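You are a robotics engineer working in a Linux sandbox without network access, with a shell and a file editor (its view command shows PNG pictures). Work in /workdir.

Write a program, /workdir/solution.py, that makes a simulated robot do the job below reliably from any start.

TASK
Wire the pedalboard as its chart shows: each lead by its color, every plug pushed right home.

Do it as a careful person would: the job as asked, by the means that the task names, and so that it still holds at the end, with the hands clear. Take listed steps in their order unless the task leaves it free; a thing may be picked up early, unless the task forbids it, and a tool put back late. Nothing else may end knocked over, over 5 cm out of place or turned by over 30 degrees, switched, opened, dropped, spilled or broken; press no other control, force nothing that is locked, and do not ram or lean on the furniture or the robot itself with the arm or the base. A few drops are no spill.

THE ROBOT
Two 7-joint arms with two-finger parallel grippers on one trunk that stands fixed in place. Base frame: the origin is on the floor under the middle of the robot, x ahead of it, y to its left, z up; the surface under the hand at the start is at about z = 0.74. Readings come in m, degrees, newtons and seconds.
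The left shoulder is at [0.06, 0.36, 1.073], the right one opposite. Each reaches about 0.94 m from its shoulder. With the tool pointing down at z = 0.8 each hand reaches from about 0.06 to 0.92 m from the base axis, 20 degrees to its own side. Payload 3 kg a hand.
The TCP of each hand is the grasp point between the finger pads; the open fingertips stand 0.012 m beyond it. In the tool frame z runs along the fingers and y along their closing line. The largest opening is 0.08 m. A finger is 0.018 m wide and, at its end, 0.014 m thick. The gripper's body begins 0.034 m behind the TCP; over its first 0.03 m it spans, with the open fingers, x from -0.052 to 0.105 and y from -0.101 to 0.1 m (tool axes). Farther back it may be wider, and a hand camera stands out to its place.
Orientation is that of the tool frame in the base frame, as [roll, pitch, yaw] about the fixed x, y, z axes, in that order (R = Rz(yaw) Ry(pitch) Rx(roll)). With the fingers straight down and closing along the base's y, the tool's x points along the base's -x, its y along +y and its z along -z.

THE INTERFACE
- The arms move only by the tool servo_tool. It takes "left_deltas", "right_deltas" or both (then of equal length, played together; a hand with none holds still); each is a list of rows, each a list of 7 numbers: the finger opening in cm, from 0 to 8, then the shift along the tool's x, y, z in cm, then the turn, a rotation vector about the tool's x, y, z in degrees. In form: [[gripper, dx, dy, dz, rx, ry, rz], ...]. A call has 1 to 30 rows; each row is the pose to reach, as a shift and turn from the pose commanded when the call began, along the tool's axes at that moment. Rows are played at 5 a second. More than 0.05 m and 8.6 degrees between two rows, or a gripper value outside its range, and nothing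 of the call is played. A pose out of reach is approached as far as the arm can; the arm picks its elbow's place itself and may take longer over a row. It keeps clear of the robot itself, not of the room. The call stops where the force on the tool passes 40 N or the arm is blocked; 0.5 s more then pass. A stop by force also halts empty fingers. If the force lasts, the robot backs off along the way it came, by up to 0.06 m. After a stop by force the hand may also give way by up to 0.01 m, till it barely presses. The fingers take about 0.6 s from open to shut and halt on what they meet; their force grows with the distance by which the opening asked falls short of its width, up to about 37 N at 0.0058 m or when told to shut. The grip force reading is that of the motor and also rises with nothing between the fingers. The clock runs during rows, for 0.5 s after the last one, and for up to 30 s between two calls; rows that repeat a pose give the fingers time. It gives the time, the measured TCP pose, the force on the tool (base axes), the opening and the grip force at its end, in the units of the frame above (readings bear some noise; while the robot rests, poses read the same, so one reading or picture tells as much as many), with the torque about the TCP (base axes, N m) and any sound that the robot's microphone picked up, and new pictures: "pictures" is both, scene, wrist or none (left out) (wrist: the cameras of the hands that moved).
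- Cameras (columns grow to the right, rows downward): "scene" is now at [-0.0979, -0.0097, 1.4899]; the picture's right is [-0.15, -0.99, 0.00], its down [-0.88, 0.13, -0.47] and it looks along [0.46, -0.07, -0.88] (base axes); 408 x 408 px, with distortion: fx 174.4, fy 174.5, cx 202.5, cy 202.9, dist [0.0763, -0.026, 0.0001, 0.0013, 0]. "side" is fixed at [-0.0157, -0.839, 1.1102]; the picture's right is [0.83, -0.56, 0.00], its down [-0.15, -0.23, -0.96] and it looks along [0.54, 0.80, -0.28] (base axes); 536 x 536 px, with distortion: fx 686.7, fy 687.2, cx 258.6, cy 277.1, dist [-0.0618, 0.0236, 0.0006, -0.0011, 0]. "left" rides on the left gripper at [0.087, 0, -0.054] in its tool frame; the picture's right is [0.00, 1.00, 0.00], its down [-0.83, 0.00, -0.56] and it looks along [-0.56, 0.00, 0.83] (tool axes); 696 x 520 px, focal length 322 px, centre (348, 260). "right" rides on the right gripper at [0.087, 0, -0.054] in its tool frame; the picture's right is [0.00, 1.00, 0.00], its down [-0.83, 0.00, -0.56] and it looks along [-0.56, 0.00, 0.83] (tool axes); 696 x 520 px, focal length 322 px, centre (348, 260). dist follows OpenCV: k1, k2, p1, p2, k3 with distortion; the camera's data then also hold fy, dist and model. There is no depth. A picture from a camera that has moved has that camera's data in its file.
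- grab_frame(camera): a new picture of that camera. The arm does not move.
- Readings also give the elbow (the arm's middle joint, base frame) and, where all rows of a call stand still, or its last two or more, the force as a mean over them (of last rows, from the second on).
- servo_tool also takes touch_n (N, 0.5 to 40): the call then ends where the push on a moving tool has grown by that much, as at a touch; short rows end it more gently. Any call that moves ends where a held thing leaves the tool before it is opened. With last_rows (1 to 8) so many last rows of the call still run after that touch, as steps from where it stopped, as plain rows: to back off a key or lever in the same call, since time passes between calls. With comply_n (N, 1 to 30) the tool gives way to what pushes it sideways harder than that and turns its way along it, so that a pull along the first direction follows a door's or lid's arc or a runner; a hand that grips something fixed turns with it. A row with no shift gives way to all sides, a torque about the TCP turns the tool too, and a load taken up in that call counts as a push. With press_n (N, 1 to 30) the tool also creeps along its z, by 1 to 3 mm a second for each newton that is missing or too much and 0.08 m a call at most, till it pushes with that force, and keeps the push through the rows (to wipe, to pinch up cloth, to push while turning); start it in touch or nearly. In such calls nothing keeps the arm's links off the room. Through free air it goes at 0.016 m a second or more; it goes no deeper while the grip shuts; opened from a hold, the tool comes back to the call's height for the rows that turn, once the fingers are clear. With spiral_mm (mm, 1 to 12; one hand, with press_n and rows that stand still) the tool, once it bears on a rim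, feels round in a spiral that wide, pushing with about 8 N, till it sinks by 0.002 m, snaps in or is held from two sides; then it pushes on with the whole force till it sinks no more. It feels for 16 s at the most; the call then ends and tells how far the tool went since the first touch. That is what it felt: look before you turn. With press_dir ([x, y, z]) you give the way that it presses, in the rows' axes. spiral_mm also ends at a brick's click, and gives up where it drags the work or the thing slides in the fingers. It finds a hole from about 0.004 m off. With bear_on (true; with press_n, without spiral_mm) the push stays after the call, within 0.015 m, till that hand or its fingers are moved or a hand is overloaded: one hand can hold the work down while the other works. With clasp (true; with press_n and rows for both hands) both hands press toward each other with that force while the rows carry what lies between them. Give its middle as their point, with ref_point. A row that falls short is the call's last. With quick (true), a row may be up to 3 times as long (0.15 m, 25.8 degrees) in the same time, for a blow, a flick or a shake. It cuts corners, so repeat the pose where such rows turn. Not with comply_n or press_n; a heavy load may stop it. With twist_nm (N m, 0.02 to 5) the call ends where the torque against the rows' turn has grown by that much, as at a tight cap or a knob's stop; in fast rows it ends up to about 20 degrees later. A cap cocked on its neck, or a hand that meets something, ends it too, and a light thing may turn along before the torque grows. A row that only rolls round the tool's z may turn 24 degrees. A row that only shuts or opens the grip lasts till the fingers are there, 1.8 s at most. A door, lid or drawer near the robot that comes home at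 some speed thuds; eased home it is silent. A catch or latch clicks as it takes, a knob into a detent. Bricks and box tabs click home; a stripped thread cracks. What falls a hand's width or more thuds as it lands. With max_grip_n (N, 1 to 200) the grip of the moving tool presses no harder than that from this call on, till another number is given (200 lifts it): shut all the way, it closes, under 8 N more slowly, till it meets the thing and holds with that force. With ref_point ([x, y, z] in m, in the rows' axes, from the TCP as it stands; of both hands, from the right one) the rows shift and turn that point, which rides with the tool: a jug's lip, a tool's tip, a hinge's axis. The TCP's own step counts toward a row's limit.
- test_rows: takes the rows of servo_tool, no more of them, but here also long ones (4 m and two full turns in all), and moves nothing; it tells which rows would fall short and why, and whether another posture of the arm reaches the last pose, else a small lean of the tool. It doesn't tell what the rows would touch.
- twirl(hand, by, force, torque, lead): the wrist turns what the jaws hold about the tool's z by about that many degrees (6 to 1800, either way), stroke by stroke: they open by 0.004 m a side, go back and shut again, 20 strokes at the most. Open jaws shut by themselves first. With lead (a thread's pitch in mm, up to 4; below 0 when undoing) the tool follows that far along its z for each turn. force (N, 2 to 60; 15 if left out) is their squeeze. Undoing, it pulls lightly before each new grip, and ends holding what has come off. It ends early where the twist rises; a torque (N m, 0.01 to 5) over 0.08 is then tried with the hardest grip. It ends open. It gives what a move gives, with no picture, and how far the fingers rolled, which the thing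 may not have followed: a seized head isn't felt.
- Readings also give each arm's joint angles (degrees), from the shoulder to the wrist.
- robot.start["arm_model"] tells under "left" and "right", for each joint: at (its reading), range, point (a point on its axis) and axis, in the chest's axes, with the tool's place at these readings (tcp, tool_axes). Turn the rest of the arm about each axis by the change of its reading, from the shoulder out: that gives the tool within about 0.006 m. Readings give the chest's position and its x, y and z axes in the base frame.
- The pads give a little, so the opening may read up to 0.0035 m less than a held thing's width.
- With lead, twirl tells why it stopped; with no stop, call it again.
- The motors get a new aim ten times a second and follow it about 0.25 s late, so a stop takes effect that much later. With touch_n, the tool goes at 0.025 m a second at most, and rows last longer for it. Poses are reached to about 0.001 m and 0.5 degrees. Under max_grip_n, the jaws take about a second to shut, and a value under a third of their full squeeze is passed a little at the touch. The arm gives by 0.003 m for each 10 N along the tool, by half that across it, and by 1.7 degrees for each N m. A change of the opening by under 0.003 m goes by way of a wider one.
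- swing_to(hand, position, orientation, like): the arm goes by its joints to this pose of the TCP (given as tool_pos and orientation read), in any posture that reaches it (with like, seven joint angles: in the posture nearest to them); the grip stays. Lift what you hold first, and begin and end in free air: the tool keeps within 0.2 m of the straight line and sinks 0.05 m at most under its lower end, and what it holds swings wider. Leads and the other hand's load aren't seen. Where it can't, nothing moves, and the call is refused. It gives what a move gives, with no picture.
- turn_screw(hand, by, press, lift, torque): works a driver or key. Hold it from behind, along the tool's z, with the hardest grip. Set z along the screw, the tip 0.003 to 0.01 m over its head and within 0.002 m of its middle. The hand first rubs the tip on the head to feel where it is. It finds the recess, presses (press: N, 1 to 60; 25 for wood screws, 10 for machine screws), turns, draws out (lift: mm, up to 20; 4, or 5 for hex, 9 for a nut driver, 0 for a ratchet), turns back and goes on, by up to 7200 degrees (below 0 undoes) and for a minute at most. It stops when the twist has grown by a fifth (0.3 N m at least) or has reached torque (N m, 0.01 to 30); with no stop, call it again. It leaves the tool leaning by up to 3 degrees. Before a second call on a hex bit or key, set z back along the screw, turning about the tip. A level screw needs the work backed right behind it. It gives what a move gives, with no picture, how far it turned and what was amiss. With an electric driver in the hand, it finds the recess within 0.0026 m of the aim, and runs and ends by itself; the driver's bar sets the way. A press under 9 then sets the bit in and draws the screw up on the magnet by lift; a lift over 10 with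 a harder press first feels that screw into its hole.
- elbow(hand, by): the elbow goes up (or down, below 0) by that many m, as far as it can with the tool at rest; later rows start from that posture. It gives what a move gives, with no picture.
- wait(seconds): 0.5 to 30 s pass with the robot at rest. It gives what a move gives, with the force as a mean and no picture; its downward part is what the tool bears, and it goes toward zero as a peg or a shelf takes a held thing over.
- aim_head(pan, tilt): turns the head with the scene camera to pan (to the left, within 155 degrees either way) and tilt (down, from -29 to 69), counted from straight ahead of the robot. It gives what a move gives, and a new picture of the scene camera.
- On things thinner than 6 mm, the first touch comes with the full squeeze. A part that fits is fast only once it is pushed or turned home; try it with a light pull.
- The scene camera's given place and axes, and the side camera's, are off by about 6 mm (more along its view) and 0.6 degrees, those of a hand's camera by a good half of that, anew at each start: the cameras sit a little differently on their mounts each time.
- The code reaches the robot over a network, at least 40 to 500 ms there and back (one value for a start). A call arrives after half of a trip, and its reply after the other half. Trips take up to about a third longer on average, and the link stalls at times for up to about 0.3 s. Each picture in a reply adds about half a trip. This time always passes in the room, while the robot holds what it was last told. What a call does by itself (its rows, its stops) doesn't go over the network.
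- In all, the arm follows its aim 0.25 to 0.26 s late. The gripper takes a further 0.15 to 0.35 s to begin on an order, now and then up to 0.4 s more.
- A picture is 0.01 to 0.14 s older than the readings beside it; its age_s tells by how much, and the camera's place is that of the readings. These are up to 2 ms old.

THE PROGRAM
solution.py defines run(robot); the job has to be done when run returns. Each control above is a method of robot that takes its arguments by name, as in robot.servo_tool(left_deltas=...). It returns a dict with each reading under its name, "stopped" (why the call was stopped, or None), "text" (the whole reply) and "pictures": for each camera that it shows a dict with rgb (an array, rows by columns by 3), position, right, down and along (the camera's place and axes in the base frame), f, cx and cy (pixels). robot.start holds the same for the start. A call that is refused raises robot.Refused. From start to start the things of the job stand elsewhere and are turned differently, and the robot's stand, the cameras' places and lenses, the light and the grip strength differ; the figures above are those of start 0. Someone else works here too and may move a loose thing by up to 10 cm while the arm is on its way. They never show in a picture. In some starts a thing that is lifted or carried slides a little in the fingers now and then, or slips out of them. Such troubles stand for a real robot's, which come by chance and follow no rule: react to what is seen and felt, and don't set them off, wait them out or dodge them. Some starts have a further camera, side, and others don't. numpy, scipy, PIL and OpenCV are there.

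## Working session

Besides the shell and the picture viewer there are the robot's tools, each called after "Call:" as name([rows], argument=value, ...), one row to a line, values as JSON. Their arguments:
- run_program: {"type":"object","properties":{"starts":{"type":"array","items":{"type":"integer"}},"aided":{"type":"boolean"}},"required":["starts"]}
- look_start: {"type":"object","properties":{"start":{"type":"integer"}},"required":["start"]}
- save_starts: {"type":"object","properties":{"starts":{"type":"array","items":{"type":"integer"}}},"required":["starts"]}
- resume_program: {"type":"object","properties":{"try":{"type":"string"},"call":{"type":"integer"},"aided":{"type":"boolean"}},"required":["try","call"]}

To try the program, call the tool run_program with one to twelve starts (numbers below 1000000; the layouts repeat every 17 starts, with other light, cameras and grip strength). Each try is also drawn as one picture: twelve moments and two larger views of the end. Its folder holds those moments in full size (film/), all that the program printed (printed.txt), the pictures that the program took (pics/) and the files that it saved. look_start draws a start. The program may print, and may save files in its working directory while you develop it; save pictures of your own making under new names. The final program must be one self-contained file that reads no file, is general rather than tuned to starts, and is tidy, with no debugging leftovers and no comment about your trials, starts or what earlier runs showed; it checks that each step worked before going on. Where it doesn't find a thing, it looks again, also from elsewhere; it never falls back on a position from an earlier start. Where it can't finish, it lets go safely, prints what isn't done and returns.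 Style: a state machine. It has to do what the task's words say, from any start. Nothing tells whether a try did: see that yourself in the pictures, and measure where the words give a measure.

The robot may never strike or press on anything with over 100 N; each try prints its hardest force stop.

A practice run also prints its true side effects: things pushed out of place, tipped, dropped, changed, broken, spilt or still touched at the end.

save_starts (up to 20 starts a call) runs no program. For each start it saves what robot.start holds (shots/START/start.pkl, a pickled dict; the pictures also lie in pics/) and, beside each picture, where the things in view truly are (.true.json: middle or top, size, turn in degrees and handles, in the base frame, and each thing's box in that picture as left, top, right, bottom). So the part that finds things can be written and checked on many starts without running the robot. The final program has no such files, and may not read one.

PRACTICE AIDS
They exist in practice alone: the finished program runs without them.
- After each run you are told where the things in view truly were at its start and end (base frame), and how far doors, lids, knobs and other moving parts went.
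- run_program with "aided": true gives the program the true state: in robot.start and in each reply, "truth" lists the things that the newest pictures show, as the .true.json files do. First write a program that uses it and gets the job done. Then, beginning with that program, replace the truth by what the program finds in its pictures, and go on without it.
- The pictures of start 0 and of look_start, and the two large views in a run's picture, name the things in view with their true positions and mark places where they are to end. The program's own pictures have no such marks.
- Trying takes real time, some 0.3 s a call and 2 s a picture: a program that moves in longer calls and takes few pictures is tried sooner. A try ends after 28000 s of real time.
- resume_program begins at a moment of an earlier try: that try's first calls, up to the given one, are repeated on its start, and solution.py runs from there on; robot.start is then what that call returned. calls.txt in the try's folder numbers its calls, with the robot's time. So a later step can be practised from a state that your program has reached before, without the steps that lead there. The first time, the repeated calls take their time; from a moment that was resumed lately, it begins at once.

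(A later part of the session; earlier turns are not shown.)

```bash
cd /workdir; grep "move failed" runs/028_start104/log.txt; cat src/a_head.py; cat src/d_plugs.py
```

```text
   !! move failed in move push stopped in row 3 (right hand): the force on the tool passed its limit at 52 N (the readings are from after the stop); the commanded pose is now the measured one {'right': array([-35.9,  -6.2, -27.8,   1.9,  -2.4,  -3.8])} {'right': array([44., 73.,  7., 45., -8., 67., 44.])}
   !! move failed in move push stopped in row 10 (right hand): the force on the tool passed its limit at 40 N (the readings are from after the stop); the commanded pose is now the measured one {'right': array([-19.3,   6.9,  -2. ,  -0.9,   2. ,   0.7])} {'right': array([45., 80.,  7., 33., -8., 71., 45.])}
   !! move failed in move push None {'right': array([-15.9,  -3.2,   0. ,   0.2,  -0.6,  -0.2])} {'right': array([46., 83.,  5., 27., -8., 73., 45.])}
"""Wire a pedalboard as its chart shows.

A state machine calibrates the hand cameras on the jacks, reads the chart, and then, plug by
plug, looks at the table, picks a plug up, measures how it sits in the fingers and pushes it
home. Lengths are in metres and angles in degrees.
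"""
import collections
import functools
import itertools
from dataclasses import dataclass, replace

import cv2
import numpy as np
from scipy import ndimage
from scipy.optimize import least_squares
from scipy.spatial.distance import cdist
from scipy.spatial.transform import Rotation

HANDS = ("left", "right")
UP = np.array([0.0, 0.0, 1.0])
TABLE_Z = 0.74


# ---------------------------------------------------------------- the things of the job

@dataclass(frozen=True)
class PlugShape:
    """A plug along its axis: a black cone at the cable, a coloured body, a metal pin.

    `play` is how far it may seem to stand out of its jack when it is home.
    """
    body: float
    radius: float
    pin: float
    pin_radius: float
    cable_radius: float
    rounding: float
    play: float
    cone: float = 0.0109
    cone_radius: float = 0.00403


AUDIO = PlugShape(0.034, 0.0067, 0.029, 0.0032, 0.00223, 0.00135, 0.0015)
DC = PlugShape(0.027, 0.00547, 0.009, 0.00275, 0.00162, 0.0007, 0.0022)
LEAD_SHAPE = {"orange": AUDIO, "blue": AUDIO, "green": AUDIO, "white": DC, "purple": DC, "red": DC}
CABLE_LENGTH = {"orange": 0.18, "blue": 0.31, "green": 0.18, "white": 0.30, "purple": 0.30, "red": 0.37}
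HUE = {"red": 0.0, "orange": 24.0, "yellow": 47.0, "green": 125.0, "blue": 218.0, "purple": 272.0}

# The board's frame has its origin at the middle jack, x into the pedals and y to the left.
JACKS = (("fuzz in", 0.256, AUDIO), ("fuzz out", 0.194, AUDIO),
         ("tremolo in", 0.149, AUDIO), ("tremolo DC", 0.118, DC), ("tremolo out", 0.087, AUDIO),
         ("9 V", 0.038, DC), ("12 V", 0.0, DC), ("18 V", -0.038, DC),
         ("chorus in", -0.087, AUDIO), ("chorus DC", -0.118, DC), ("chorus out", -0.149, AUDIO),
         ("delay in", -0.194, AUDIO), ("delay DC", -0.225, DC), ("delay out", -0.256, AUDIO))
JACK_Y = np.array([jack[1] for jack in JACKS])
JACK_HEIGHT = 0.046
SINKS_IN = 0.0018
PEDALS = (("red", 0.225), ("yellow", 0.118), ("blue", -0.118), ("green", -0.225))
PEDAL_TOP = 0.020
KNOB_TOP = 0.036


# ---------------------------------------------------------------- geometry

def turn(axis, angle):
    cos, sin = np.cos(np.radians(angle)), np.sin(np.radians(angle))
    return np.array({"x": [[1, 0, 0], [0, cos, -sin], [0, sin, cos]],
                     "y": [[cos, 0, sin], [0, 1, 0], [-sin, 0, cos]],
                     "z": [[cos, -sin, 0], [sin, cos, 0], [0, 0, 1]]}[axis])


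def tool_axes(yaw, tilt=0.0, roll=0.0):
    """Fingers down, the camera looking towards `yaw`; tilt swings the fingers forward."""
    return turn("z", yaw) @ turn("x", roll) @ turn("y", -tilt) @ np.diag([-1.0, 1.0, -1.0])


def direction(yaw, pitch=0.0):
    yaw, pitch = np.radians(yaw), np.radians(pitch)
    return np.array([np.cos(yaw) * np.cos(pitch), np.sin(yaw) * np.cos(pitch), np.sin(pitch)])


def level(yaws):
    return np.stack([np.cos(np.radians(yaws)), np.sin(np.radians(yaws))], -1)


def bearing(vectors):
    return np.degrees(np.arctan2(vectors[..., 1], vectors[..., 0]))


def wrap(angle):
    return (angle + 180.0) % 360.0 - 180.0


def unit(vector):
    return vector / np.linalg.norm(vector, axis=-1, keepdims=True)


def remembered(method):
    """Keeps a method's results for as long as its object lives."""
    @functools.wraps(method)
    def recall(self, *arguments):
        results, key = self.__dict__.setdefault("results", {}), (method.__name__, *arguments)
        if key not in results:
            results[key] = method(self, *arguments)
        return results[key]
    return recall


def grid(*ranges):
    """All combinations of the given values, in the last axis."""
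    return np.stack(np.meshgrid(*ranges, indexing="ij"), -1)


class Board:
    def __init__(self, x, y, z, yaw):
        self.origin = np.array([x, y, z], float)
        self.yaw = float(yaw)
        self.axes = turn("z", yaw)

    def to_base(self, points):
        return self.origin + np.asarray(points, float) @ self.axes.T

    def to_board(self, points):
        return (np.asarray(points, float) - self.origin) @ self.axes

    def jack(self, index):
        return self.origin + np.multiply.outer(JACK_Y[index], self.axes[:, 1])


# ---------------------------------------------------------------- cameras

class Camera:
    """A hand's camera: where it sits in the tool frame, and its colour cast."""

    def __init__(self, picture, tcp, axes):
        self.f = picture["f"]
        self.centre = np.array([picture["cx"], picture["cy"]]) - 0.5
        self.given_place = axes.T @ (np.array(picture["position"]) - tcp)
        given = np.column_stack([picture[key] for key in ("right", "down", "along")])
        self.given_axes = Rotation.from_matrix(axes.T @ given).as_matrix()
        self.white = np.full(3, 160.0, np.float32)
        self.correct(np.zeros(6))

    def correct(self, error):
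        self.error = np.array(error)
        self.place = self.given_place + error[:3]
        self.axes = Rotation.from_rotvec(error[3:]).as_matrix() @ self.given_axes


class View:
    """A picture of a hand's camera, with the tool's pose when it was taken."""

    def __init__(self, camera, rgb, tcp, axes, opening):
        self.camera, self.rgb, self.tcp, self.axes, self.opening = camera, rgb, tcp, axes, opening
        self.free = self.finger_mask()

    @property
    def eye(self):
        return self.tcp + self.axes @ self.camera.place

    @property
    def image(self):
        """Colours relative to that of the table."""
        return self.rgb.astype(np.float32) / self.camera.white

    def project(self, points):
        local = (np.asarray(points) - self.eye) @ (self.axes @ self.camera.axes)
        return self.camera.centre + self.camera.f * local[..., :2] / np.maximum(local[..., 2:], 1e-3)

    def ray(self, pixels):
        flat = (np.asarray(pixels, float) - self.camera.centre) / self.camera.f
        local = np.concatenate([flat, np.ones_like(flat[..., :1])], -1)
        return local @ (self.axes @ self.camera.axes).T

    def finger_mask(self):
        """1 where the picture shows the room, 0 where the hand's own fingers may be."""
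        mask = np.ones(self.rgb.shape[:2], np.uint8)
        margin = 0.0005 if self.camera.error.any() else 0.004
        for side in (-1, 1):
            def slab(inner, outer, z):
                ys = side * (self.opening / 2 + np.array([inner - margin, outer + margin]))
                return grid([-0.0095, 0.0095], ys, [z]).reshape(-1, 3)
            pad = [slab(0.0, 0.015, 0.012 + margin), slab(0.0, 0.015, -0.009 - margin)]
            shank = [slab(0.008, 0.016, -0.008), slab(0.008, 0.030, -0.026), slab(0.006, 0.030, -0.04)]
            for part in (pad, shank):
                pixels = self.project(self.tcp + np.vstack(part) @ self.axes.T)
                cv2.fillConvexPoly(mask, cv2.convexHull(np.round(pixels).astype(np.int32)), 0)
        return mask

    def sample(self, points, image=None):
        """Colours at a 2-D array of points, and which of these the picture shows."""
        pixels = self.project(points).astype(np.float32)
        return lookup(self.image if image is None else image, pixels), lookup(self.free, pixels) > 0


def lookup(image, pixels):
    return cv2.remap(image, np.ascontiguousarray(pixels, np.float32), None, cv2.INTER_LINEAR)


def disc(size):
    return cv2.getStructuringElement(cv2.MORPH_ELLIPSE, (size, size))


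def ramp(value, low, high):
    return np.clip((value - low) / (high - low), 0.0, 1.0)


def colour_share(image, colour, glare=0.0):
    """How surely each pixel has this saturated colour, from 0 to 1, allowing for so much glare."""
    hue, saturation, value = np.moveaxis(cv2.cvtColor(image, cv2.COLOR_RGB2HSV), -1, 0)
    width = 11.0 if colour in ("red", "orange", "yellow") else 26.0
    pale = (0.42 if colour == "orange" else 0.25) - glare
    off = np.abs(wrap(hue - HUE[colour]))
    return ramp(off, 1.3 * width, 0.8 * width) * ramp(saturation, pale, pale + 0.25) * ramp(value, 0.06, 0.14)


def set_white(view):
    """Takes the camera's white from the grey that fills most of a picture of the table."""
    pixels = view.rgb[view.free > 0][::7].astype(np.float32)
    pixels = pixels[pixels.min(1) > 0.8 * np.median(pixels.min(1))]
    cast = np.log(pixels[:, [0, 2]] / pixels[:, 1:2])
    counts, red, blue = np.histogram2d(*cast.T, bins=60, range=[[-0.3, 0.3], [-0.45, 0.3]])
    i, j = np.unravel_index(ndimage.gaussian_filter(counts, 1.5).argmax(), counts.shape)
    near = np.hypot(cast[:, 0] - red[i], cast[:, 1] - blue[j]) < 0.05
    view.camera.white = np.median(pixels[near], 0).astype(np.float32)


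# ---------------------------------------------------------------- finding plugs

@dataclass(frozen=True, eq=False)
class Plug:
    """The middle of a plug's body and the way that its pin points."""
    colour: str
    centre: np.ndarray
    yaw: float
    pitch: float = 0.0
    score: float = 0.0

    @property
    def shape(self):
        return LEAD_SHAPE[self.colour]

    @property
    def axis(self):
        return direction(self.yaw, self.pitch)

    def along(self, distance):
        return self.centre + np.multiply.outer(distance, self.axis)

    @property
    def tip(self):
        return self.along(self.shape.body / 2 + self.shape.pin)

    @property
    def root(self):
        return self.along(-self.shape.body / 2 - self.shape.cone)

    def same_as(self, other):
        return (self.colour == other.colour and np.linalg.norm(self.centre - other.centre) < 0.025
                and abs(wrap(self.yaw - other.yaw)) < 60)


class Shades:
    """A picture's pixels sorted into the leads' colours, black and bare table."""

    def __init__(self, view, board, plugged):
        self.view, self.board, self.plugged = view, board, plugged
        self.image = cv2.GaussianBlur(view.image, (0, 0), 0.6)
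        light = self.image.mean(-1)
        self.chroma = np.ptp(self.image, axis=-1) / np.maximum(self.image.max(-1), 0.2)
        self.contrast = light / self.table_light(light)
        self.black = ramp(self.image.max(-1), 0.42, 0.24) * ramp(np.ptp(self.image, axis=-1), 0.17, 0.09)

    def table_light(self, light):
        """How bright the bare table is, or would be, at each pixel."""
        coarse = light[3::6, 3::6]
        grey = ((self.chroma < 0.14) & (light > 0.35) & (self.view.free > 0))[3::6, 3::6].astype(np.float32)
        size = 2 * int(np.clip(1.6 / (self.view.eye[2] - TABLE_Z), 5, 14)) + 1
        filled = (cv2.GaussianBlur(coarse * grey, (0, 0), size / 3) + 1e-3) / (cv2.GaussianBlur(grey, (0, 0), size / 3) + 1e-3)
        return cv2.resize(ndimage.percentile_filter(np.where(grey > 0, coarse, filled), 72, size), light.shape[::-1])

    @remembered
    def share(self, colour):
        """How surely each pixel has this colour; a streak of glare within the colour counts too."""
        if colour == "white":
            return ramp(self.contrast, 1.01, 1.11) * ramp(self.chroma, 0.25, 0.15)
        size = 2 * int(np.clip(1.0 / (self.view.eye[2] - TABLE_Z), 2, 8)) + 1
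        filled = cv2.morphologyEx(colour_share(self.image, colour), cv2.MORPH_CLOSE, disc(size))
        return np.minimum(filled, colour_share(self.image, colour, glare=0.22))

    def cable(self, colour):
        """How surely each pixel shows a cable of this colour beside the board. A white one shows as a thin light line."""
        if colour != "white":
            return ramp(self.share(colour), 0.3, 0.8) * self.beside_board
        size = 2 * int(np.clip(1.3 / (self.view.eye[2] - TABLE_Z), 3, 12)) + 1
        line = cv2.morphologyEx(self.contrast, cv2.MORPH_TOPHAT, disc(size))
        return ramp(line, 0.08, 0.18) * ramp(self.chroma, 0.25, 0.15) * ramp(self.contrast, 0.8, 0.98) * self.beside_board

    def plug_scores(self, colour, centres, axes):
        """How well the picture shows a plug at each of these poses, from 0 to 1."""
        shape, view = LEAD_SHAPE[colour], self.view
        across = unit(np.cross(axes, centres - view.eye))

        def mean(image, alongs, sides):
            a, b = grid(alongs, sides).reshape(-1, 2).T[:, None, :, None]
            pixels = view.project(centres[:, None] + a * axes[:, None] + b * across[:, None])
            return lookup(image * view.free, pixels).mean(1)

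        share, half, radius = self.share(colour), shape.body / 2, shape.radius
        length = np.linspace(-0.8, 0.8, 6) * half
        body = mean(share, length, np.array([-0.65, 0.0, 0.65]) * radius)
        beside = mean(share, length, np.array([-1.5, 1.5]) * radius)
        ahead = mean(share, [half + 0.005], np.array([-0.8, 0.8]) * radius)
        cone = mean(self.black, -half - np.array([0.0035, 0.0055, 0.0075]), np.array([-0.4, 0.4]) * shape.cone_radius)
        cable = mean(share, -half - shape.cone - np.array([0.003, 0.006, 0.009]), [0.0])
        return np.clip(body - 0.5 * beside - 0.15 * ahead, 0, 1) * (0.3 + 0.55 * cone + 0.15 * cable)

    def outline_scores(self, colour, centres, axes):
        """How sharply the outlines of body and cone at each of these poses show, from -1 to 1."""
        shape, view = LEAD_SHAPE[colour], self.view
        sight = unit(centres - view.eye)
        across = unit(np.cross(axes, sight))
        ahead = np.cross(sight, across)
        lean = (axes * sight).sum(-1, keepdims=True)
        half, radius = shape.body / 2, shape.radius
        # Each entry: the place along the axis, sideways, and ahead as the camera sees it; the outward way.
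        flanks = [(along * half, side * radius, 0.0, side, 0.0) for along in np.linspace(-0.8, 0.8, 7) for side in (-1, 1)]
        front = [(half, radius * np.sin(a), radius * np.cos(a), 0.5 * np.sin(a), np.cos(a)) for a in (-0.9, -0.7, 0.7, 0.9)]
        back = [(-half, radius * np.sin(a), -radius * np.cos(a), 0.5 * np.sin(a), -np.cos(a)) for a in (-1.0, 1.0)]
        cone = [(-half - along * shape.cone, side * ((1 - along) * shape.cone_radius + along * shape.cable_radius), 0.0, side, 0.0)
                for along in (0.45, 0.65, 0.85) for side in (-1, 1)]
        ends = [(-half - shape.cone, 0.0, -shape.cable_radius, 0.0, -1.0), (-half, 0.0, shape.cone_radius, 0.0, 1.0)]

        def contrast(image, entries, ahead_sign=None):
            along, side, bulge, out_side, out_ahead = np.array(entries).T[:, None, :, None]
            bulge = bulge * (np.abs(lean) if ahead_sign is None else lean * ahead_sign)[:, None]
            points = centres[:, None] + along * axes[:, None] + side * across[:, None] + bulge * ahead[:, None]
            outward = out_side * across[:, None] + out_ahead * ahead[:, None]
            total = 0.0
            for step in (0.0005, 0.0012, 0.002):
                inner, outer = view.project(points - step * outward), view.project(points + step * outward)
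                shown = lookup(view.free, inner) * lookup(view.free, outer)
                total = total + (lookup(image, inner) - lookup(image, outer)) * shown
            return total.mean(1) / 3

        share = self.share(colour)
        return (0.4 * contrast(share, flanks) + 0.15 * contrast(share, front + back) + 0.25 * contrast(self.black, cone)
                + 0.1 * contrast(self.black, ends[:1], -1) + 0.1 * contrast(self.black, ends[1:], 1))

    def best_plug(self, colour, centre, shifts, yaws):
        """The best of the poses around `centre` on a level grid."""
        poses = grid(shifts, shifts, [0.0], yaws).reshape(-1, 4)
        centres = centre + poses[:, :3]
        scores = self.plug_scores(colour, centres, direction(poses[:, 3], 0 * poses[:, 3]).T)
        best = scores.argmax()
        return Plug(colour, centres[best], wrap(poses[best, 3]), 0.0, float(scores[best]))

    def chequer(self):
        """Points a millimetre apart on the table before the board, and their pixels."""
        points = self.board.to_base(grid(np.arange(-0.42, 0.0, 0.001), np.arange(-0.52, 0.52, 0.001), [0.006 - JACK_HEIGHT])[:, :, 0])
        return points.astype(np.float32), self.view.project(points).astype(np.float32)

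    def plugs(self, colour):
        """The plugs of this colour that lie before the board."""
        shape = LEAD_SHAPE[colour]
        points, pixels = self.chequer
        share = lookup(self.share(colour) * self.beside_board, pixels)
        spot = disc(int(1500 * shape.radius) | 1).astype(np.float32)
        thick = cv2.filter2D(share, -1, spot / spot.sum())
        labels, _ = ndimage.label(thick > 0.72)
        found = []
        for index, box in enumerate(ndimage.find_objects(labels), 1):
            spots = points[box][labels[box] == index]
            if 8 < len(spots) < 1500:
                rough = self.best_plug(colour, spots.mean(0), np.arange(-0.009, 0.0091, 0.003), np.arange(0.0, 360.0, 10.0))
                found.append(self.best_plug(colour, rough.centre, np.arange(-0.003, 0.0031, 0.00075),
                                            rough.yaw + np.arange(-9.0, 9.1, 1.5)))
        return [plug for plug in found if plug.score > 0.45]

    def beside_board(self):
        """0 where the picture shows the fingers, the pedals or a plug in its jack, else 1."""
        board, plugged, mask = self.board, self.plugged, self.view.free.copy()
        boxes = [grid([-0.004, 0.13], [-0.28, 0.28], [-0.022, PEDAL_TOP])]
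        boxes += [grid([-JACKS[index][2].body - 0.002, 0.0], JACK_Y[index] + [-0.008, 0.008], [-0.007, 0.007]) for index in plugged]
        for corners in boxes:
            pixels = np.clip(self.view.project(board.to_base(corners.reshape(-1, 3))), -1e5, 1e5)
            cv2.fillConvexPoly(mask, cv2.convexHull(pixels.astype(np.int32)), 0)
        return mask


def merge_plugs(plugs):
    """Keeps the clearest of the sightings that are of one and the same plug."""
    kept = []
    for plug in sorted(plugs, key=lambda plug: -plug.score):
        if not any(plug.same_as(other) for other in kept):
            kept.append(plug)
    return kept


def triangulate(plug, pictures):
    """The pose that fits all these pictures best, for a plug that was seen from above as if it lay flat."""
    def merits(poses, weight):
        centres, axes = poses[:, :3], direction(poses[:, 3], poses[:, 4]).T
        scores = [shades.outline_scores(plug.colour, centres, axes) + (weight and weight * shades.plug_scores(plug.colour, centres, axes))
                  for shades in pictures]
        lowest = centres[:, 2] - np.abs(axes[:, 2]) * plug.shape.body / 2 - plug.shape.radius
        return np.mean(scores, 0) - 20 * np.maximum(TABLE_Z - lowest, 0) - 0.001 * np.abs(poses[:, 4])

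    sight = pictures[0].view.eye - plug.centre
    along, height, pitch = grid(np.arange(-0.004, 0.0041, 0.002), np.arange(0.0, 0.04, 0.002), np.arange(-42.0, 22.0, 7.0)).reshape(-1, 3).T
    poses = np.c_[plug.along(along) + np.outer(height, sight / sight[2]), 0 * pitch + plug.yaw, pitch]
    pose = start = poses[merits(poses, 0.6).argmax()]
    spread = np.array([0.003, 0.003, 0.003, 6.0, 8.0])
    for size in (0.6, 0.6, 0.4, 0.4, 0.25, 0.25, 0.15, 0.15, 0.08):
        poses = pose + size * spread * grid(*[[0.0, -1.0, 1.0]] * 5).reshape(-1, 5)
        pose = poses[(merits(poses, 0.0) - 0.004 * (((poses - start) / spread) ** 2).sum(1)).argmax()]
    score = max(shades.plug_scores(plug.colour, pose[None, :3], direction(*pose[3:])[None])[0] for shades in pictures)
    return Plug(plug.colour, pose[:3], pose[3], pose[4], float(score))


def stands_out(views, board, jack):
    """How far the plug in this jack stands out of it, told by the ends of its black cone; None if it doesn't show."""
    shape, normal = JACKS[jack][2], board.axes[:, 0]
    outs = np.arange(-0.003, shape.pin + 0.003, 0.00025)
    gaps = np.array([0.0006, 0.0012, 0.0018, 0.0024])[:, None, None]
    rear = board.jack(jack) - np.outer(shape.body - SINKS_IN + outs, normal)
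    for view in sorted(views, key=lambda view: np.linalg.norm(view.eye - rear[0])):
        facing = unit((view.eye - rear[0]) - (view.eye - rear[0]) @ normal * normal)
        light, steps = np.sqrt(view.image.max(-1)), []
        for edge, sense in ((rear + shape.cone_radius * facing, 1), (rear - shape.cone * normal + shape.cable_radius * facing, -1)):
            (bright, shown), (dark, also) = (view.sample(edge + side * gaps * normal, light) for side in (sense, -sense))
            steps.append(((bright - dark) * shown * also).mean(0))
        best = np.sum(steps, 0).argmax()
        if min(step[best] for step in steps) > 0.06:
            return float(outs[best])
    return None


def is_home(jack, out):
    return out is not None and out <= JACKS[jack][2].play
```

```bash
cd /workdir; cat src/z_tail.py; cat build.sh; cat tools/show.py; ls runs/028_start104 runs/028_start104/film; ls runs/028_start104/pics | tail -20
```

```text
import pickle as _pickle, sys as _sys
np.set_printoptions(precision=1, suppress=True, linewidth=200)
_LOG = []
_JOB = [None]
_view = Arms.view
def _logged(self, hand):
    v = _view(self, hand)
    f = _sys._getframe(1)
    while f.f_code.co_name.startswith('<') or f.f_code.co_name in ('shades', 'look_with_both'): f = f.f_back
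    j = _JOB[0]; extra = {}
    if j:
        e = j.errand
        extra = dict(board=None if j.board is None else (*j.board.origin, j.board.yaw), plugged=dict(j.plugged), wiring=j.wiring)
        if e: extra.update(colour=e.plug.colour, plug=(*e.plug.centre, e.plug.yaw, e.plug.pitch), jack=e.jack, hold=None if e.hold is None else tuple(e.hold), grasp=(e.grasp.kind, *e.grasp.pose.values, e.grasp.opening))
    _LOG.append(dict(hand=hand, sum=int(v.rgb.sum()), tcp=v.tcp, axes=v.axes, opening=v.opening, tag=f.f_code.co_name, time=self.reading.get('time'),
        given=(v.camera.given_place, v.camera.given_axes), error=v.camera.error, white=v.camera.white, extra=extra))
    _pickle.dump(_LOG, open('views.pkl', 'wb'))
    return v
Arms.view = _logged
_init = Job.__init__
def _new_init(self, robot):
    _init(self, robot); _JOB[0] = self; _pickle.dump(robot.start['arm_model'], open('model.pkl', 'wb'))
Job.__init__ = _new_init
def dev(*a):
    with open('log.txt', 'a') as f: print(*a, file=f)
def plug_text(board, p):
    c = board.to_board(p.centre) * 1000
    return '(d%.0f y%.0f h%.0f yaw%.0f p%.0f s%.2f)' % (-c[0], c[1], 1000 * (p.centre[2] - TABLE_Z), p.yaw - board.yaw, p.pitch, p.score)
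def grasp_text(g):
    return '[%s skew%.0f tilt%.0f open%.0f behind%.0f z%.0f cost%.1f]' % (g.kind, g.skew, g.pose.tilt, 1000 * g.opening, 1000 * g.behind, 1000 * (g.pose.position[2] - TABLE_Z), g.cost)
_move_both = Arms.move_both
def _logged_move(self, goals, **kw):
    ok = _move_both(self, goals, **kw)
    st = self.reading['stopped']
    if not ok and not (st and ('as much as was asked' in st or 'spiral_mm' in kw)):
        dev('   !! move failed in', _sys._getframe(1).f_code.co_name, _sys._getframe(2).f_code.co_name, st,
            {h: (self.pose(h).values - g[-1].values) * [1000, 1000, 1000, 1, 1, 1] for h, g in goals.items()}, {h: np.round(self.reading[h + '_joint angles']) for h in goals})
    return ok
Arms.move_both = _logged_move
def _resume(robot, run, upto=None):
    """dev: a Job with the calibration of an earlier try"""
    L = _STATE
    robot.start['pictures'] = robot.start.get('pictures') or {}
    for h in HANDS:
        if h not in robot.start['pictures']: robot.start['pictures'][h] = robot.grab_frame(camera=h)['pictures'][h]
    robot.start.setdefault('arm_model', L['arm_model'])
    j = Job(robot)
    for h in HANDS:
        c = j.arms.cameras[h]; c.given_place, c.given_axes = map(np.array, L[h]['given']); c.white = np.array(L[h]['white'], np.float32); c.correct(np.array(L[h]['error']))
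    j.board = Board(*L['board']); j.jack_z = {h: j.board.origin[2] for h in HANDS}; j.wiring = L['wiring']; j.plugged = L['plugged']
    return j
#!/bin/bash
# build.sh [extra.py] : dev build with logging tail;  build.sh final : clean build (drops lines marked #DEV)
cd /workdir
if [ "$1" = final ]; then cat src/[a-y]_*.py | grep -v '#DEV$' > solution.py; else cat src/[a-y]_*.py src/z_tail.py $1 > solution.py; fi
python3 -m py_compile solution.py && wc -l solution.py; date
"""show.py RUN t0 t1 [cols scale] : montage of logged views in a time window (turned so that the board is up)"""
import sys; sys.path.insert(0,'/workdir/tools')
from dev import *
run=sys.argv[1]; cams,V=run_views(run)
sel=sys.argv[2]
if '-' in sel:
    t0,t1=map(float,sel.split('-')); S=[v for v in V if t0<=v.time<=t1]
else:
    S=[min(V,key=lambda v:abs(v.time-float(t[:-1] if t[-1] in 'lr' else t))+(1e3 if t[-1] in 'lr' and v.hand[0]!=t[-1] else 0)) for t in sel.split(',')]
cols=int(sys.argv[3]) if len(sys.argv)>3 else 3; k=float(sys.argv[4]) if len(sys.argv)>4 else 0.6
ims=[]
for v in S:
    im=np.clip(255*(v.image/1.4)**.8,0,255).astype(np.uint8)[::-1,::-1]
    im=cv2.resize(im,None,fx=k,fy=k,interpolation=cv2.INTER_AREA)
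    cv2.putText(im,'%s %s %.0f'%(v.hand[0],v.tag,v.time),(4,14),0,0.5,(255,255,0),1)
    ims.append(im)
save('a',tile(ims,cols)); print([(v.hand[0],v.tag,round(v.time)) for v in S])
runs/028_start104:
calls.txt
film
film.png
log.txt
model.pkl
pics
printed.txt
solution.py
views.pkl

runs/028_start104/film:
00_0s.png
01_45s.png
02_97s.png
03_132s.png
04_212s.png
05_298s.png
06_437s.png
07_637s.png
08_891s.png
09_1068s.png
10_1257s.png
11_1418s.png
431_right.json
431_right.png
437_right.json
437_right.png
440_right.json
440_right.png
452_right.json
452_right.png
455_left.json
455_left.png
455_right.json
455_right.png
458_left.json
458_left.png
471_left.json
471_left.png
474_left.json
474_left.png
474_right.json
474_right.png
```

```bash
cd /workdir; cat src/p_plan.py; cat src/o_ways.py
```

```text
# ---------------------------------------------------------------- choosing what to do next

SIDE = {"left": 1.0, "right": -1.0}
OTHER = {"left": "right", "right": "left"}
TRAVEL_Z = 0.89
CARRY_Z = TABLE_Z + CARRY_HEIGHT
HOVER_Z = 0.82
LINE_UP_GAP = 0.03
FAIR_COST = 8.0
DETOUR_COST = 3.0


@dataclass
class Errand:
    """One plug on its way to a jack, or, if not `direct`, only to a better place on the table.

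    It is `adrift` once it is unknown where the lead's tail lies.
    """
    hand: str
    grasp: Grasp
    jack: int
    direct: bool
    lap: float = 0.0
    unplug: bool = False
    hold: np.ndarray = None
    origin: Pose = None
    misses: int = 0
    adrift: bool = False

    @property
    def plug(self):
        return self.grasp.plug


def top_view(grasp):
    """The pose that has the hand's camera right above the grasp."""
    return Pose(grasp.point + 0.07 * direction(grasp.pose.yaw), grasp.pose.yaw, -15.0).at_height(TRAVEL_Z)


def at_jack(board, jack, tilt=TILTS[0]):
    """About where the tool is when it has carried a plug to this jack, and when it has pushed it home."""
    shape = JACKS[jack][2]
    ready, home = (Pose(board.to_base([x, JACK_Y[jack], 0.007]), board.yaw, tilt)
                   for x in (-LINE_UP_GAP - shape.pin - shape.body / 2 - 0.002, -0.012))
    return ready.at_height(CARRY_Z), home


class History:
    """The errands that went wrong and those that were only detours, and the ways that each lead has gone."""

    def __init__(self):
        self.failures, self.detours = [], []
        self.gone = collections.defaultdict(list)

    def forgive(self, colour):
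        for errands in (self.failures, self.detours):
            errands[:] = [errand for errand in errands if errand.plug.colour != colour]


class Planner:
    """Weighs the errands that the table allows."""

    def __init__(self, table, wiring, chains, history):
        self.table, self.board, self.wiring, self.chains = table, table.board, wiring, chains
        self.failures, self.detours, self.gone = history.failures, history.detours, history.gone
        for colour in wiring:
            table.find_plugs(colour, len(self.open_jacks(colour)))

    def open_jacks(self, colour):
        return [jack for jack in self.wiring[colour] if jack not in self.table.plugged]

    def other_jack(self, colour, jack):
        return sum(self.wiring[colour]) - jack

    def setbacks(self, colour):
        return sum(failure.plug.colour == colour for failure in self.failures)

    def ranked(self, grasps):
        """The best grasp of each kind and skew, those like earlier failures at a higher cost."""
        def cost(grasp):
            return grasp.cost + 3.0 * sum(grasp.like(failure.grasp) for failure in self.failures)
        best = {}
        for grasp in sorted((replace(grasp, cost=cost(grasp)) for grasp in grasps), key=lambda grasp: grasp.cost):
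            best.setdefault((grasp.kind, grasp.skew), grasp)
        return list(best.values())

    def tail_of(self, plug):
        others = [other for other in self.table.plugs[plug.colour] if not other.same_as(plug)]
        if others:
            return max(others, key=lambda other: np.linalg.norm(other.centre - plug.centre))
        return self.table.plug_at_end(plug.colour, self.table.cable_of(plug))

    @remembered
    def reach_cost(self, colour, jack, x, y, yaw):
        """How hard it would be for the arms to fetch a plug from about this spot of the board's frame."""
        plug = Plug(colour, self.board.to_base([x - 0.015, y, LEAD_SHAPE[colour].radius - JACK_HEIGHT]), self.board.yaw + yaw)
        grasp = Grasp("body", plug, plug.centre, grasp_pose(self.board, plug.centre, plug.yaw, TILTS[0]), 0.03)
        return min((extra for extra, _ in self.errands(grasp, jack)), default=8.0)

    def first_way(self, plug, jack, start, goal, hand=None, adrift=False):
        """The best way for a loose lead's first plug that is not like an earlier one, and that this hand, if named, can go."""
        colour, second, best = plug.colour, self.other_jack(plug.colour, jack), Way(30.0, [])
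        pinned = adrift or not self.loose(colour) or self.setbacks(colour) > 0 or self.table.pinned(colour)
        for way in first_ways(self.table, self.tail_of(plug), start, goal, (jack, second), pinned):
            if way.cost + 0.2 > best.cost:
                break
            cost = way.cost + self.reach_cost(colour, second, *(0.02 * np.round(way.spot / 0.02)), 15.0 * round(way.yaw / 15.0))
            cost += 4.0 * sum(way.likeness(earlier) for earlier in self.gone[colour])
            if cost < best.cost and (not hand or self.chains[hand].strain(way.vias[::-1]) < 1.0):
                best = replace(way, cost=cost)
        return best

    @remembered
    def way_cost(self, plug, jack, hand=None):
        if not self.loose(plug.colour):
            return 0.0
        return self.first_way(plug, jack, Pose(plug.centre, plug.yaw), at_jack(self.board, jack)[0], hand).cost

    def loose(self, colour):
        return len(self.open_jacks(colour)) == 2

    def pile(self, colour, beneath=()):
        """This lead, after the loose ones that lie on it."""
        uppers = [other for other in self.wiring if other not in (colour, *beneath)
                  and self.loose(other) and self.loose(colour) and self.table.lies_on(other, colour)]
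        return [lead for upper in uppers for lead in self.pile(upper, (colour, *beneath))] + [colour]

    def nested(self, colour):
        """True if this lead's jacks lie between those of another."""
        return any(min(jacks) < min(self.wiring[colour]) and max(self.wiring[colour]) < max(jacks) for jacks in self.wiring.values())

    def lead_order(self, begun):
        """A lead that was begun comes first, then a nested one, then those nearest to the board; one that gives trouble waits."""
        def urgency(colour):
            nearest = min((-self.board.to_board(plug.centre)[0] for plug in self.table.plugs[colour]), default=1.0)
            return self.loose(colour), colour != begun, not self.nested(colour), nearest
        order = [lead for colour in sorted(filter(self.open_jacks, self.wiring), key=urgency) for lead in self.pile(colour)]
        return sorted(dict.fromkeys(order), key=lambda colour: self.setbacks(colour) // 3)

    @remembered
    def choices(self, colour):
        """The grasps for the next plug of this lead, each with its rank and its jack, the best first."""
        table, board, jacks, choices = self.table, self.board, self.open_jacks(colour), []
        plugs, first = table.plugs[colour], self.other_jack(colour, jacks[0])
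        if len(jacks) == 1 and not plugs:
            plugs = [table.plug_at_end(colour, table.cable_from(first))]
        for plug in plugs:
            spot, yaw = board.to_board(plug.centre)[:2], wrap(plug.yaw - board.yaw)
            plug = replace(plug, yaw=board.yaw + (turn_left(spot, yaw, first, jacks[0]) if len(jacks) == 1 else yaw))
            options, cable = Grasps(plug, table), table.cable_of(plug)
            grasps = self.ranked(options.of_body() + options.of_cable(cable) + options.rakes(cable))
            for jack in jacks:
                rank = self.way_cost(plug, jack)
                dev("  ", colour, jack, plug_text(board, plug), "%.1f" % rank, grasp_text(grasps[0]) if grasps else None)  #DEV
                choices += [(rank + grasp.cost, grasp, jack) for grasp in grasps]
        return sorted(choices, key=lambda choice: choice[0])

    def errands(self, grasp, jack):
        """The errands of the hands that can do this grasp, each with what it adds to the rank."""
        laps = [0.0, -360.0 * np.sign(grasp.pose.yaw)] if abs(grasp.pose.yaw) > 130 else [0.0]
        for hand, lap in itertools.product(HANDS, laps):
            turned = grasp.turned(lap)
            strain = self.chains[hand].strain([turned.pose, top_view(turned)])
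            if strain < 1.0:
                plugging = at_jack(self.board, jack, max(grasp.pose.tilt - grasp.plug.pitch, TILTS[0]))
                direct = grasp.kind == "body" and not lap and self.chains[hand].strain(plugging) < 1.0
                detours = 0 if direct else (grasp.kind == "body") + sum(detour.jack == jack for detour in self.detours)
                failed = sum(failure.hand == hand and failure.plug.same_as(grasp.plug) for failure in self.failures)
                yield DETOUR_COST * detours + strain ** 2 + 1.0 * failed, Errand(hand, turned, jack, direct, lap)

    @remembered
    def best_errand(self, colour, most_cost):
        least, best = np.inf, None
        for rank, grasp, jack in self.choices(colour):
            for extra, errand in self.errands(grasp, jack) if rank + 0.2 < least and grasp.cost < most_cost else ():
                if errand.direct and rank + extra < least:
                    extra += self.way_cost(grasp.plug, jack, errand.hand) - self.way_cost(grasp.plug, jack)
                if rank + extra < least:
                    least, best = rank + extra, errand
        return best

    def next_errand(self, begun):
        """The best errand of the first lead that has a fair one, or else of the first that has any."""
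        order = self.lead_order(begun)
        dev("   order", order)  #DEV
        errands = (self.best_errand(colour, most_cost) for most_cost in (FAIR_COST, np.inf) for colour in order)
        return next(filter(None, errands), None)

    def way(self, errand, start, goal, to_jack):
        """The poses through which the held plug goes from start to goal."""
        colour, board = errand.plug.colour, self.board
        first = self.other_jack(colour, errand.jack)
        if first in self.table.plugged:
            bend = final_bend(first, errand.jack) + start.yaw - errand.lap - board.yaw
            return u_turn(board, CABLE_LENGTH[colour], start, goal, bend)
        if not (to_jack or errand.adrift):
            return [goal]
        way = self.first_way(errand.plug, errand.jack, start, goal, errand.hand, errand.adrift)
        self.gone[colour] += [way] if way.vias else []
        if way.vias: dev("   via", board.to_board(way.vias[1].position) * 1000 + [0, 0, 46], "tail", way.spot * 1000, round(way.yaw), "c%.1f" % way.cost, "low", board.to_board(way.vias[2].position)[:2] * 1000, round(way.vias[2].yaw - board.yaw))  #DEV
        return [*way.vias, goal]

    def resting_place(self, errand, here):
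        """A pose that lays the held plug on a clear spot from which it can go to its jack; None if there is none."""
        plug, board, ahead = errand.plug, self.board, errand.hold[0]
        first = self.other_jack(plug.colour, errand.jack)
        poses = grid(np.arange(-0.25, -0.085, 0.01), np.arange(-0.3, 0.301, 0.015), np.arange(-150.0, 151.0, 20.0)).reshape(-1, 3)
        spots, yaws = poses[:, :2], poses[:, 2]
        fingers = spots - ahead * level(yaws)
        margins = self.table.at(self.table.margin, board.to_base(poses * [1, 1, 0]))
        costs = (spot_costs(self.table, self.table.crowding(plug, 0.005), spots, yaws)
                 + 0.012 * np.maximum(np.abs(yaws) - 70, 0) + 2.0 * ramp(margins, 0.07, 0.03)
                 + 6.0 * np.linalg.norm(fingers - board.to_board(here.position)[:2], axis=1)
                 + (0.005 + 0.2 * abs(ahead)) * np.abs(yaws + board.yaw + errand.lap - here.yaw))
        for earlier in [errand, *self.failures]:
            costs += 2.0 * ramp(np.linalg.norm(spots - board.to_board(earlier.plug.centre)[:2], axis=1), 0.03, 0.01)
        if first in self.table.plugged:
            length = CABLE_LENGTH[plug.colour] + plug.shape.cone + plug.shape.body / 2
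            costs += 15.0 * np.linalg.norm(spots - root_at(first) - arc_end(length, final_bend(first, errand.jack) + yaws), axis=1)
            costs += 100.0 * (np.linalg.norm(fingers - root_at(first), axis=1) > 0.88 * (length - ahead))
        elif errand.adrift:
            tails = spots - lead_length(plug.colour) * level(yaws)
            costs += 0.1 * np.abs(np.abs(yaws) - 90.0) + 20.0 * ramp(np.abs(tails[:, 1]), 0.25, 0.4)
        else:
            away = spots - board.to_board(self.tail_of(plug).centre)[:2]
            costs += 0.04 * np.maximum(np.abs(wrap(yaws - bearing(away))) - 20.0, 0.0)
            costs += 4.0 * ramp(np.linalg.norm(away, axis=1) / lead_length(plug.colour), 0.95, 0.6)
        for index in np.argsort(costs)[:150:2]:
            place = Pose(board.to_base([*fingers[index], 0.0]), board.yaw + yaws[index] + errand.lap, here.tilt)
            place = place.at_height(errand.origin.position[2])
            if (clearance(board, self.table.plugged, place, 0.04) > 0.012 and self.chains[errand.hand].strain([place]) < 1.0
                    and self.reach_cost(plug.colour, errand.jack, *spots[index], yaws[index]) < DETOUR_COST):
                dev("   place", spots[index] * 1000, yaws[index], "%.1f" % costs[index])  #DEV
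                return place
        return None


# ---------------------------------------------------------------- where to carry a plug

CARRY_HEIGHT = 0.095
HANG_CLEAR = 0.03
STIFF_LENGTH = 0.055

# How a cable shoves its free end about: the least share of its length that it spans, the most that it sways,
# and how readily it straightens while it pushes. A thick cable may spring straight or buckle; a thin one is limp.
SPRINGY, BUCKLED, LIMP = (0.97, 85.0, 2.5), (0.8, 130.0, 0.0), (0.3, 130.0, 0.0)
CABLE_PLAY = {"orange": (SPRINGY, BUCKLED), "green": (SPRINGY, BUCKLED), "blue": ((0.83, 85.0, 2.0), BUCKLED),
              "white": (LIMP,), "purple": (LIMP,), "red": (LIMP,)}


@dataclass(frozen=True)
class Way:
    """The poses through which a lead's first plug goes, and the spot and the yaw, in the board's frame, where its tail ends."""
    cost: float
    vias: list
    spot: np.ndarray = None
    yaw: float = 0.0

    def likeness(self, other):
        gaps = self.spot - other.spot, self.vias[-1].position - other.vias[-1].position
        return ramp(sum(map(np.linalg.norm, gaps)), 0.1, 0.01)


def lead_length(colour):
    """From the middle of one plug to that of the other."""
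    return CABLE_LENGTH[colour] + 2 * LEAD_SHAPE[colour].cone + LEAD_SHAPE[colour].body


def root_at(jack):
    """Where the cable leaves a plug in this jack, in the board's frame."""
    shape = JACKS[jack][2]
    return np.array([-shape.body - shape.cone, JACK_Y[jack]])


def final_bend(first, second):
    """By how much a cable turns on its way from one jack to the other."""
    return -180.0 if JACK_Y[second] > JACK_Y[first] else 180.0


def turn_left(spots, yaws, first, second):
    """The yaws, from the board's, of plugs whose cable comes from `first`, counted so that no loop is left at 0."""
    chord = wrap(bearing(spots - root_at(first)) - 180.0)
    return chord + wrap(yaws - 180.0 - chord) - final_bend(first, second)


def arc_end(length, bends):
    """Where a cable that leaves the pedals squarely ends if it bends evenly."""
    bends = np.radians(bends)
    return -length * np.stack([np.sinc(bends / np.pi), bends / 2 * np.sinc(bends / 2 / np.pi) ** 2], -1)


def spot_costs(table, crowding, spots, yaws):
    """How hard plugs would be to pick up from these spots of the board's frame."""
    lack = spots[:, 0] + 0.07 + 0.045 * np.abs(np.sin(np.radians(yaws)))
    points = table.board.to_base(np.c_[spots, 0 * yaws])
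    return table.at(crowding, points) + 5.0 * ramp(lack, -0.02, 0.06) + 20.0 * ramp(np.abs(spots[:, 1]), 0.3, 0.4)


def drag(tail, board, ways, play):
    """Follows a lead's other plug on its leash; `ways` hold x, y, height and yaw of the carried one.

    Gives the tail's tracks since it last hung free, its last yaws, the least share of the leash
    that was drawn out, and how far the cable pushed the tail instead of pulling it.
    """
    leash, (span, sway, spring) = lead_length(tail.colour) - STIFF_LENGTH, play
    tracks = np.tile(board.to_board(tail.centre)[:2], (len(ways), 1, 1))
    pointing = np.tile(level(tail.yaw - board.yaw), (len(ways), 1))
    drawn, pushed = np.ones(len(ways)), np.zeros(len(ways))
    for leg, share in itertools.product(range(ways.shape[1] - 1), np.linspace(0.125, 1.0, 8)):
        hand = (1 - share) * ways[:, leg] + share * ways[:, leg + 1]
        anchor, back = hand[:, :2] - STIFF_LENGTH * level(hand[:, 3]), hand[:, 3] + 180.0
        distance = np.linalg.norm(tracks[:, -1] - anchor, axis=1)
        reach = 0.97 * np.sqrt(np.maximum(leash ** 2 - hand[:, 2] ** 2, 0.0))
        shove = np.maximum(span * reach - distance, 0.0)
        away = level(back + np.clip(wrap(bearing(tracks[:, -1] - anchor) - back), -sway, sway) * np.exp(-spring * shove / leash))
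        spots = anchor + np.clip(distance, span * reach, reach)[:, None] * away
        hangs = hand[:, 2] > lead_length(tail.colour) + HANG_CLEAR / 2
        stands = (hand[:, 2] > 0.88 * leash) & ~hangs
        spots[stands] = tracks[stands, -1]
        pointing = unit(pointing + np.linalg.norm(spots - tracks[:, -1], axis=1, keepdims=True) / 0.03 * away)
        drawn = np.minimum(drawn, np.hypot(distance, hand[:, 2]) / leash)
        pushed += shove
        tracks = np.hstack([tracks, spots[:, None]])
        tracks[hangs], drawn[hangs], pushed[hangs] = spots[hangs, None], 1.0, 0.0
        pointing[hangs] = unit(spots - ways[:, -1, :2])[hangs]
    return tracks, bearing(pointing), drawn, pushed


def low_ways(start, goal):
    """Ways on which the lead's tail is towed over the table."""
    vias = grid([-0.12, -0.16, -0.2], np.arange(-0.28, 0.281, 0.04), [CARRY_HEIGHT], [(start[3] + goal[3]) / 2]).reshape(-1, 4)
    return np.stack(np.broadcast_arrays(start, start, start, np.vstack([(start + goal) / 2, vias]), goal), 1)


def high_ways(start, goal, colour):
    """Ways on which the lead is lifted till it hangs free, and its tail is set down on the way to the jack.

    A thick cable comes down in line with the held plug, so that plug is turned along the board meanwhile.
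    """
    height = lead_length(colour) + HANG_CLEAR
    top = np.r_[np.clip(start[0], -0.16, -0.1), np.clip(start[1], -0.25, 0.25), height, start[3]]
    if LEAD_SHAPE[colour] is AUDIO:
        lows = grid(np.arange(-0.16, -0.09, 0.02), goal[1] + np.arange(-0.15, 0.151, 0.03), [CARRY_HEIGHT], [-90.0, 90.0]).reshape(-1, 4)
        highs = np.c_[lows[:, :2] - (lead_length(colour) - 0.1) * level(lows[:, 3]), np.full(len(lows), height), lows[:, 3]]
    else:
        lows, highs = goal, grid(np.arange(-0.185, -0.05, 0.025), np.arange(-0.34, 0.341, 0.03), [height], [goal[3]]).reshape(-1, 4)
    return np.stack(np.broadcast_arrays(start, top, highs, lows, goal), 1)


def first_ways(table, tail, start, goal, jacks, pinned):
    """Ways for a loose lead's first plug, the best first; they differ in where they leave its tail.

    `jacks` are the jacks for this plug and for the tail. A lead that is `pinned` under others must be lifted free.
    """
    board = table.board
    start, goal = (np.r_[board.to_board(pose.position)[:2], CARRY_HEIGHT, pose.yaw - board.yaw] for pose in (start, goal))
    ways = np.vstack([low_ways(start, goal), high_ways(start, goal, tail.colour)])
    ways = np.hstack([ways, ways[:, -1:] + np.array([[0.0, 0.0, JACK_HEIGHT - CARRY_HEIGHT, 0.0], [0.055, 0.0, JACK_HEIGHT - CARRY_HEIGHT, 0.0]])])
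    outcomes = [drag(tail, board, ways, play) for play in CABLE_PLAY[tail.colour]]
    awkward = np.mean([spot_costs(table, table.crowding(tail, 0.018), tracks[:, -1], yaws) for tracks, yaws, _, _ in outcomes], 0)
    tracks, yaws, drawn, pushed = outcomes[0]
    spots, tracks = tracks[:, -1], board.to_base(np.dstack([tracks, 0 * tracks[..., :1]]))
    turns = turn_left(spots, yaws, *jacks)
    low = 10.0 * pinned + 20.0 * pushed + 10.0 * (table.at(table.margin, board.to_base(ways[:, 3, :3] * [1, 1, 0])) < 0.04)
    costs = (awkward + np.where(ways[:, 2, 2] > CARRY_HEIGHT, 1.5, low)
             + 3.0 * np.linalg.norm(np.diff(tracks, axis=1), axis=-1).sum(1) + 5.0 * pushed
             + 4.0 * ramp(drawn, 0.8, 0.4) + 1.0 * table.at(table.loops, tracks).max(1)
             + 4.0 * table.at(table.brink(tail.colour), tracks[:, 17:]).max(1)
             + 4.0 * ramp(table.at(table.margin, tracks[:, 17:]).min(1), 0.04, -0.03)
             + 3.0 * ramp(turns, 110.0, 170.0) + 3.0 * ramp(turns, -160.0, -230.0) + 3.0 * ramp(np.abs(turns), 190.0, 260.0)
             + 3.0 * ramp(np.abs(wrap(yaws - bearing(spots - root_at(jacks[0])))), 60.0, 130.0))
    for index in np.argsort(costs)[:60]:
        vias = [Pose(board.to_base([x, y, height - JACK_HEIGHT]), board.yaw + yaw, TILTS[0]) for x, y, height, yaw in ways[index, 1:4]]
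        yield Way(float(costs[index]), vias, spots[index], turns[index])


def u_turn(board, length, start, goal, bend):
    """A way along which a cable that is plugged in bends as an even arc. `bend` is its bend at the start."""
    shares = np.linspace(0.0, 1.0, 9)
    arc = arc_end(length, bend + shares * (goal.yaw - start.yaw))
    bulges = (arc - arc[0] - np.outer(shares, arc[-1] - arc[0])) @ board.axes[:, :2].T
    return [Pose.of(start.values + share * (goal.values - start.values)).shifted(0.7 * bulge) for share, bulge in zip(shares, bulges)]
```

```bash
cd /workdir; python3 tools/show.py 028_start104 1318-1412 3 0.75; cat runs/028_start104/printed.txt; cat tools/state.py
```

```text
[('r', 'lift', 1324), ('r', 'line_up', 1334), ('r', 'withdraw', 1362), ('l', 'survey', 1369), ('r', 'survey', 1369), ('l', 'measure_seat', 1377), ('l', 'withdraw', 1403), ('l', 'survey', 1410), ('r', 'survey', 1410)]
The pedalboard is wired as its chart shows.
import sys,pickle,glob,numpy as np
run=sorted(glob.glob(f'/workdir/runs/{sys.argv[1]}*'))[0]; t=float(sys.argv[2]) if len(sys.argv)>2 else 1e9
L=pickle.load(open(run+'/views.pkl','rb')); S={}
for c in L:
    S[c['hand']]=dict(given=[x.tolist() for x in c['given']],white=c['white'].tolist(),error=c['error'].tolist())
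    if c['extra'].get('wiring') and (c['time']<=t or 'board' not in S): S.update(board=list(map(float,c['extra']['board'])),wiring=c['extra']['wiring'],plugged=c['extra']['plugged'])
import os
S['arm_model']=pickle.load(open(run+'/model.pkl','rb')) if os.path.exists(run+'/model.pkl') else pickle.load(open('/workdir/shots/%s/start.pkl'%run.split('start')[-1],'rb'))['arm_model']
print('_STATE =',S)
```

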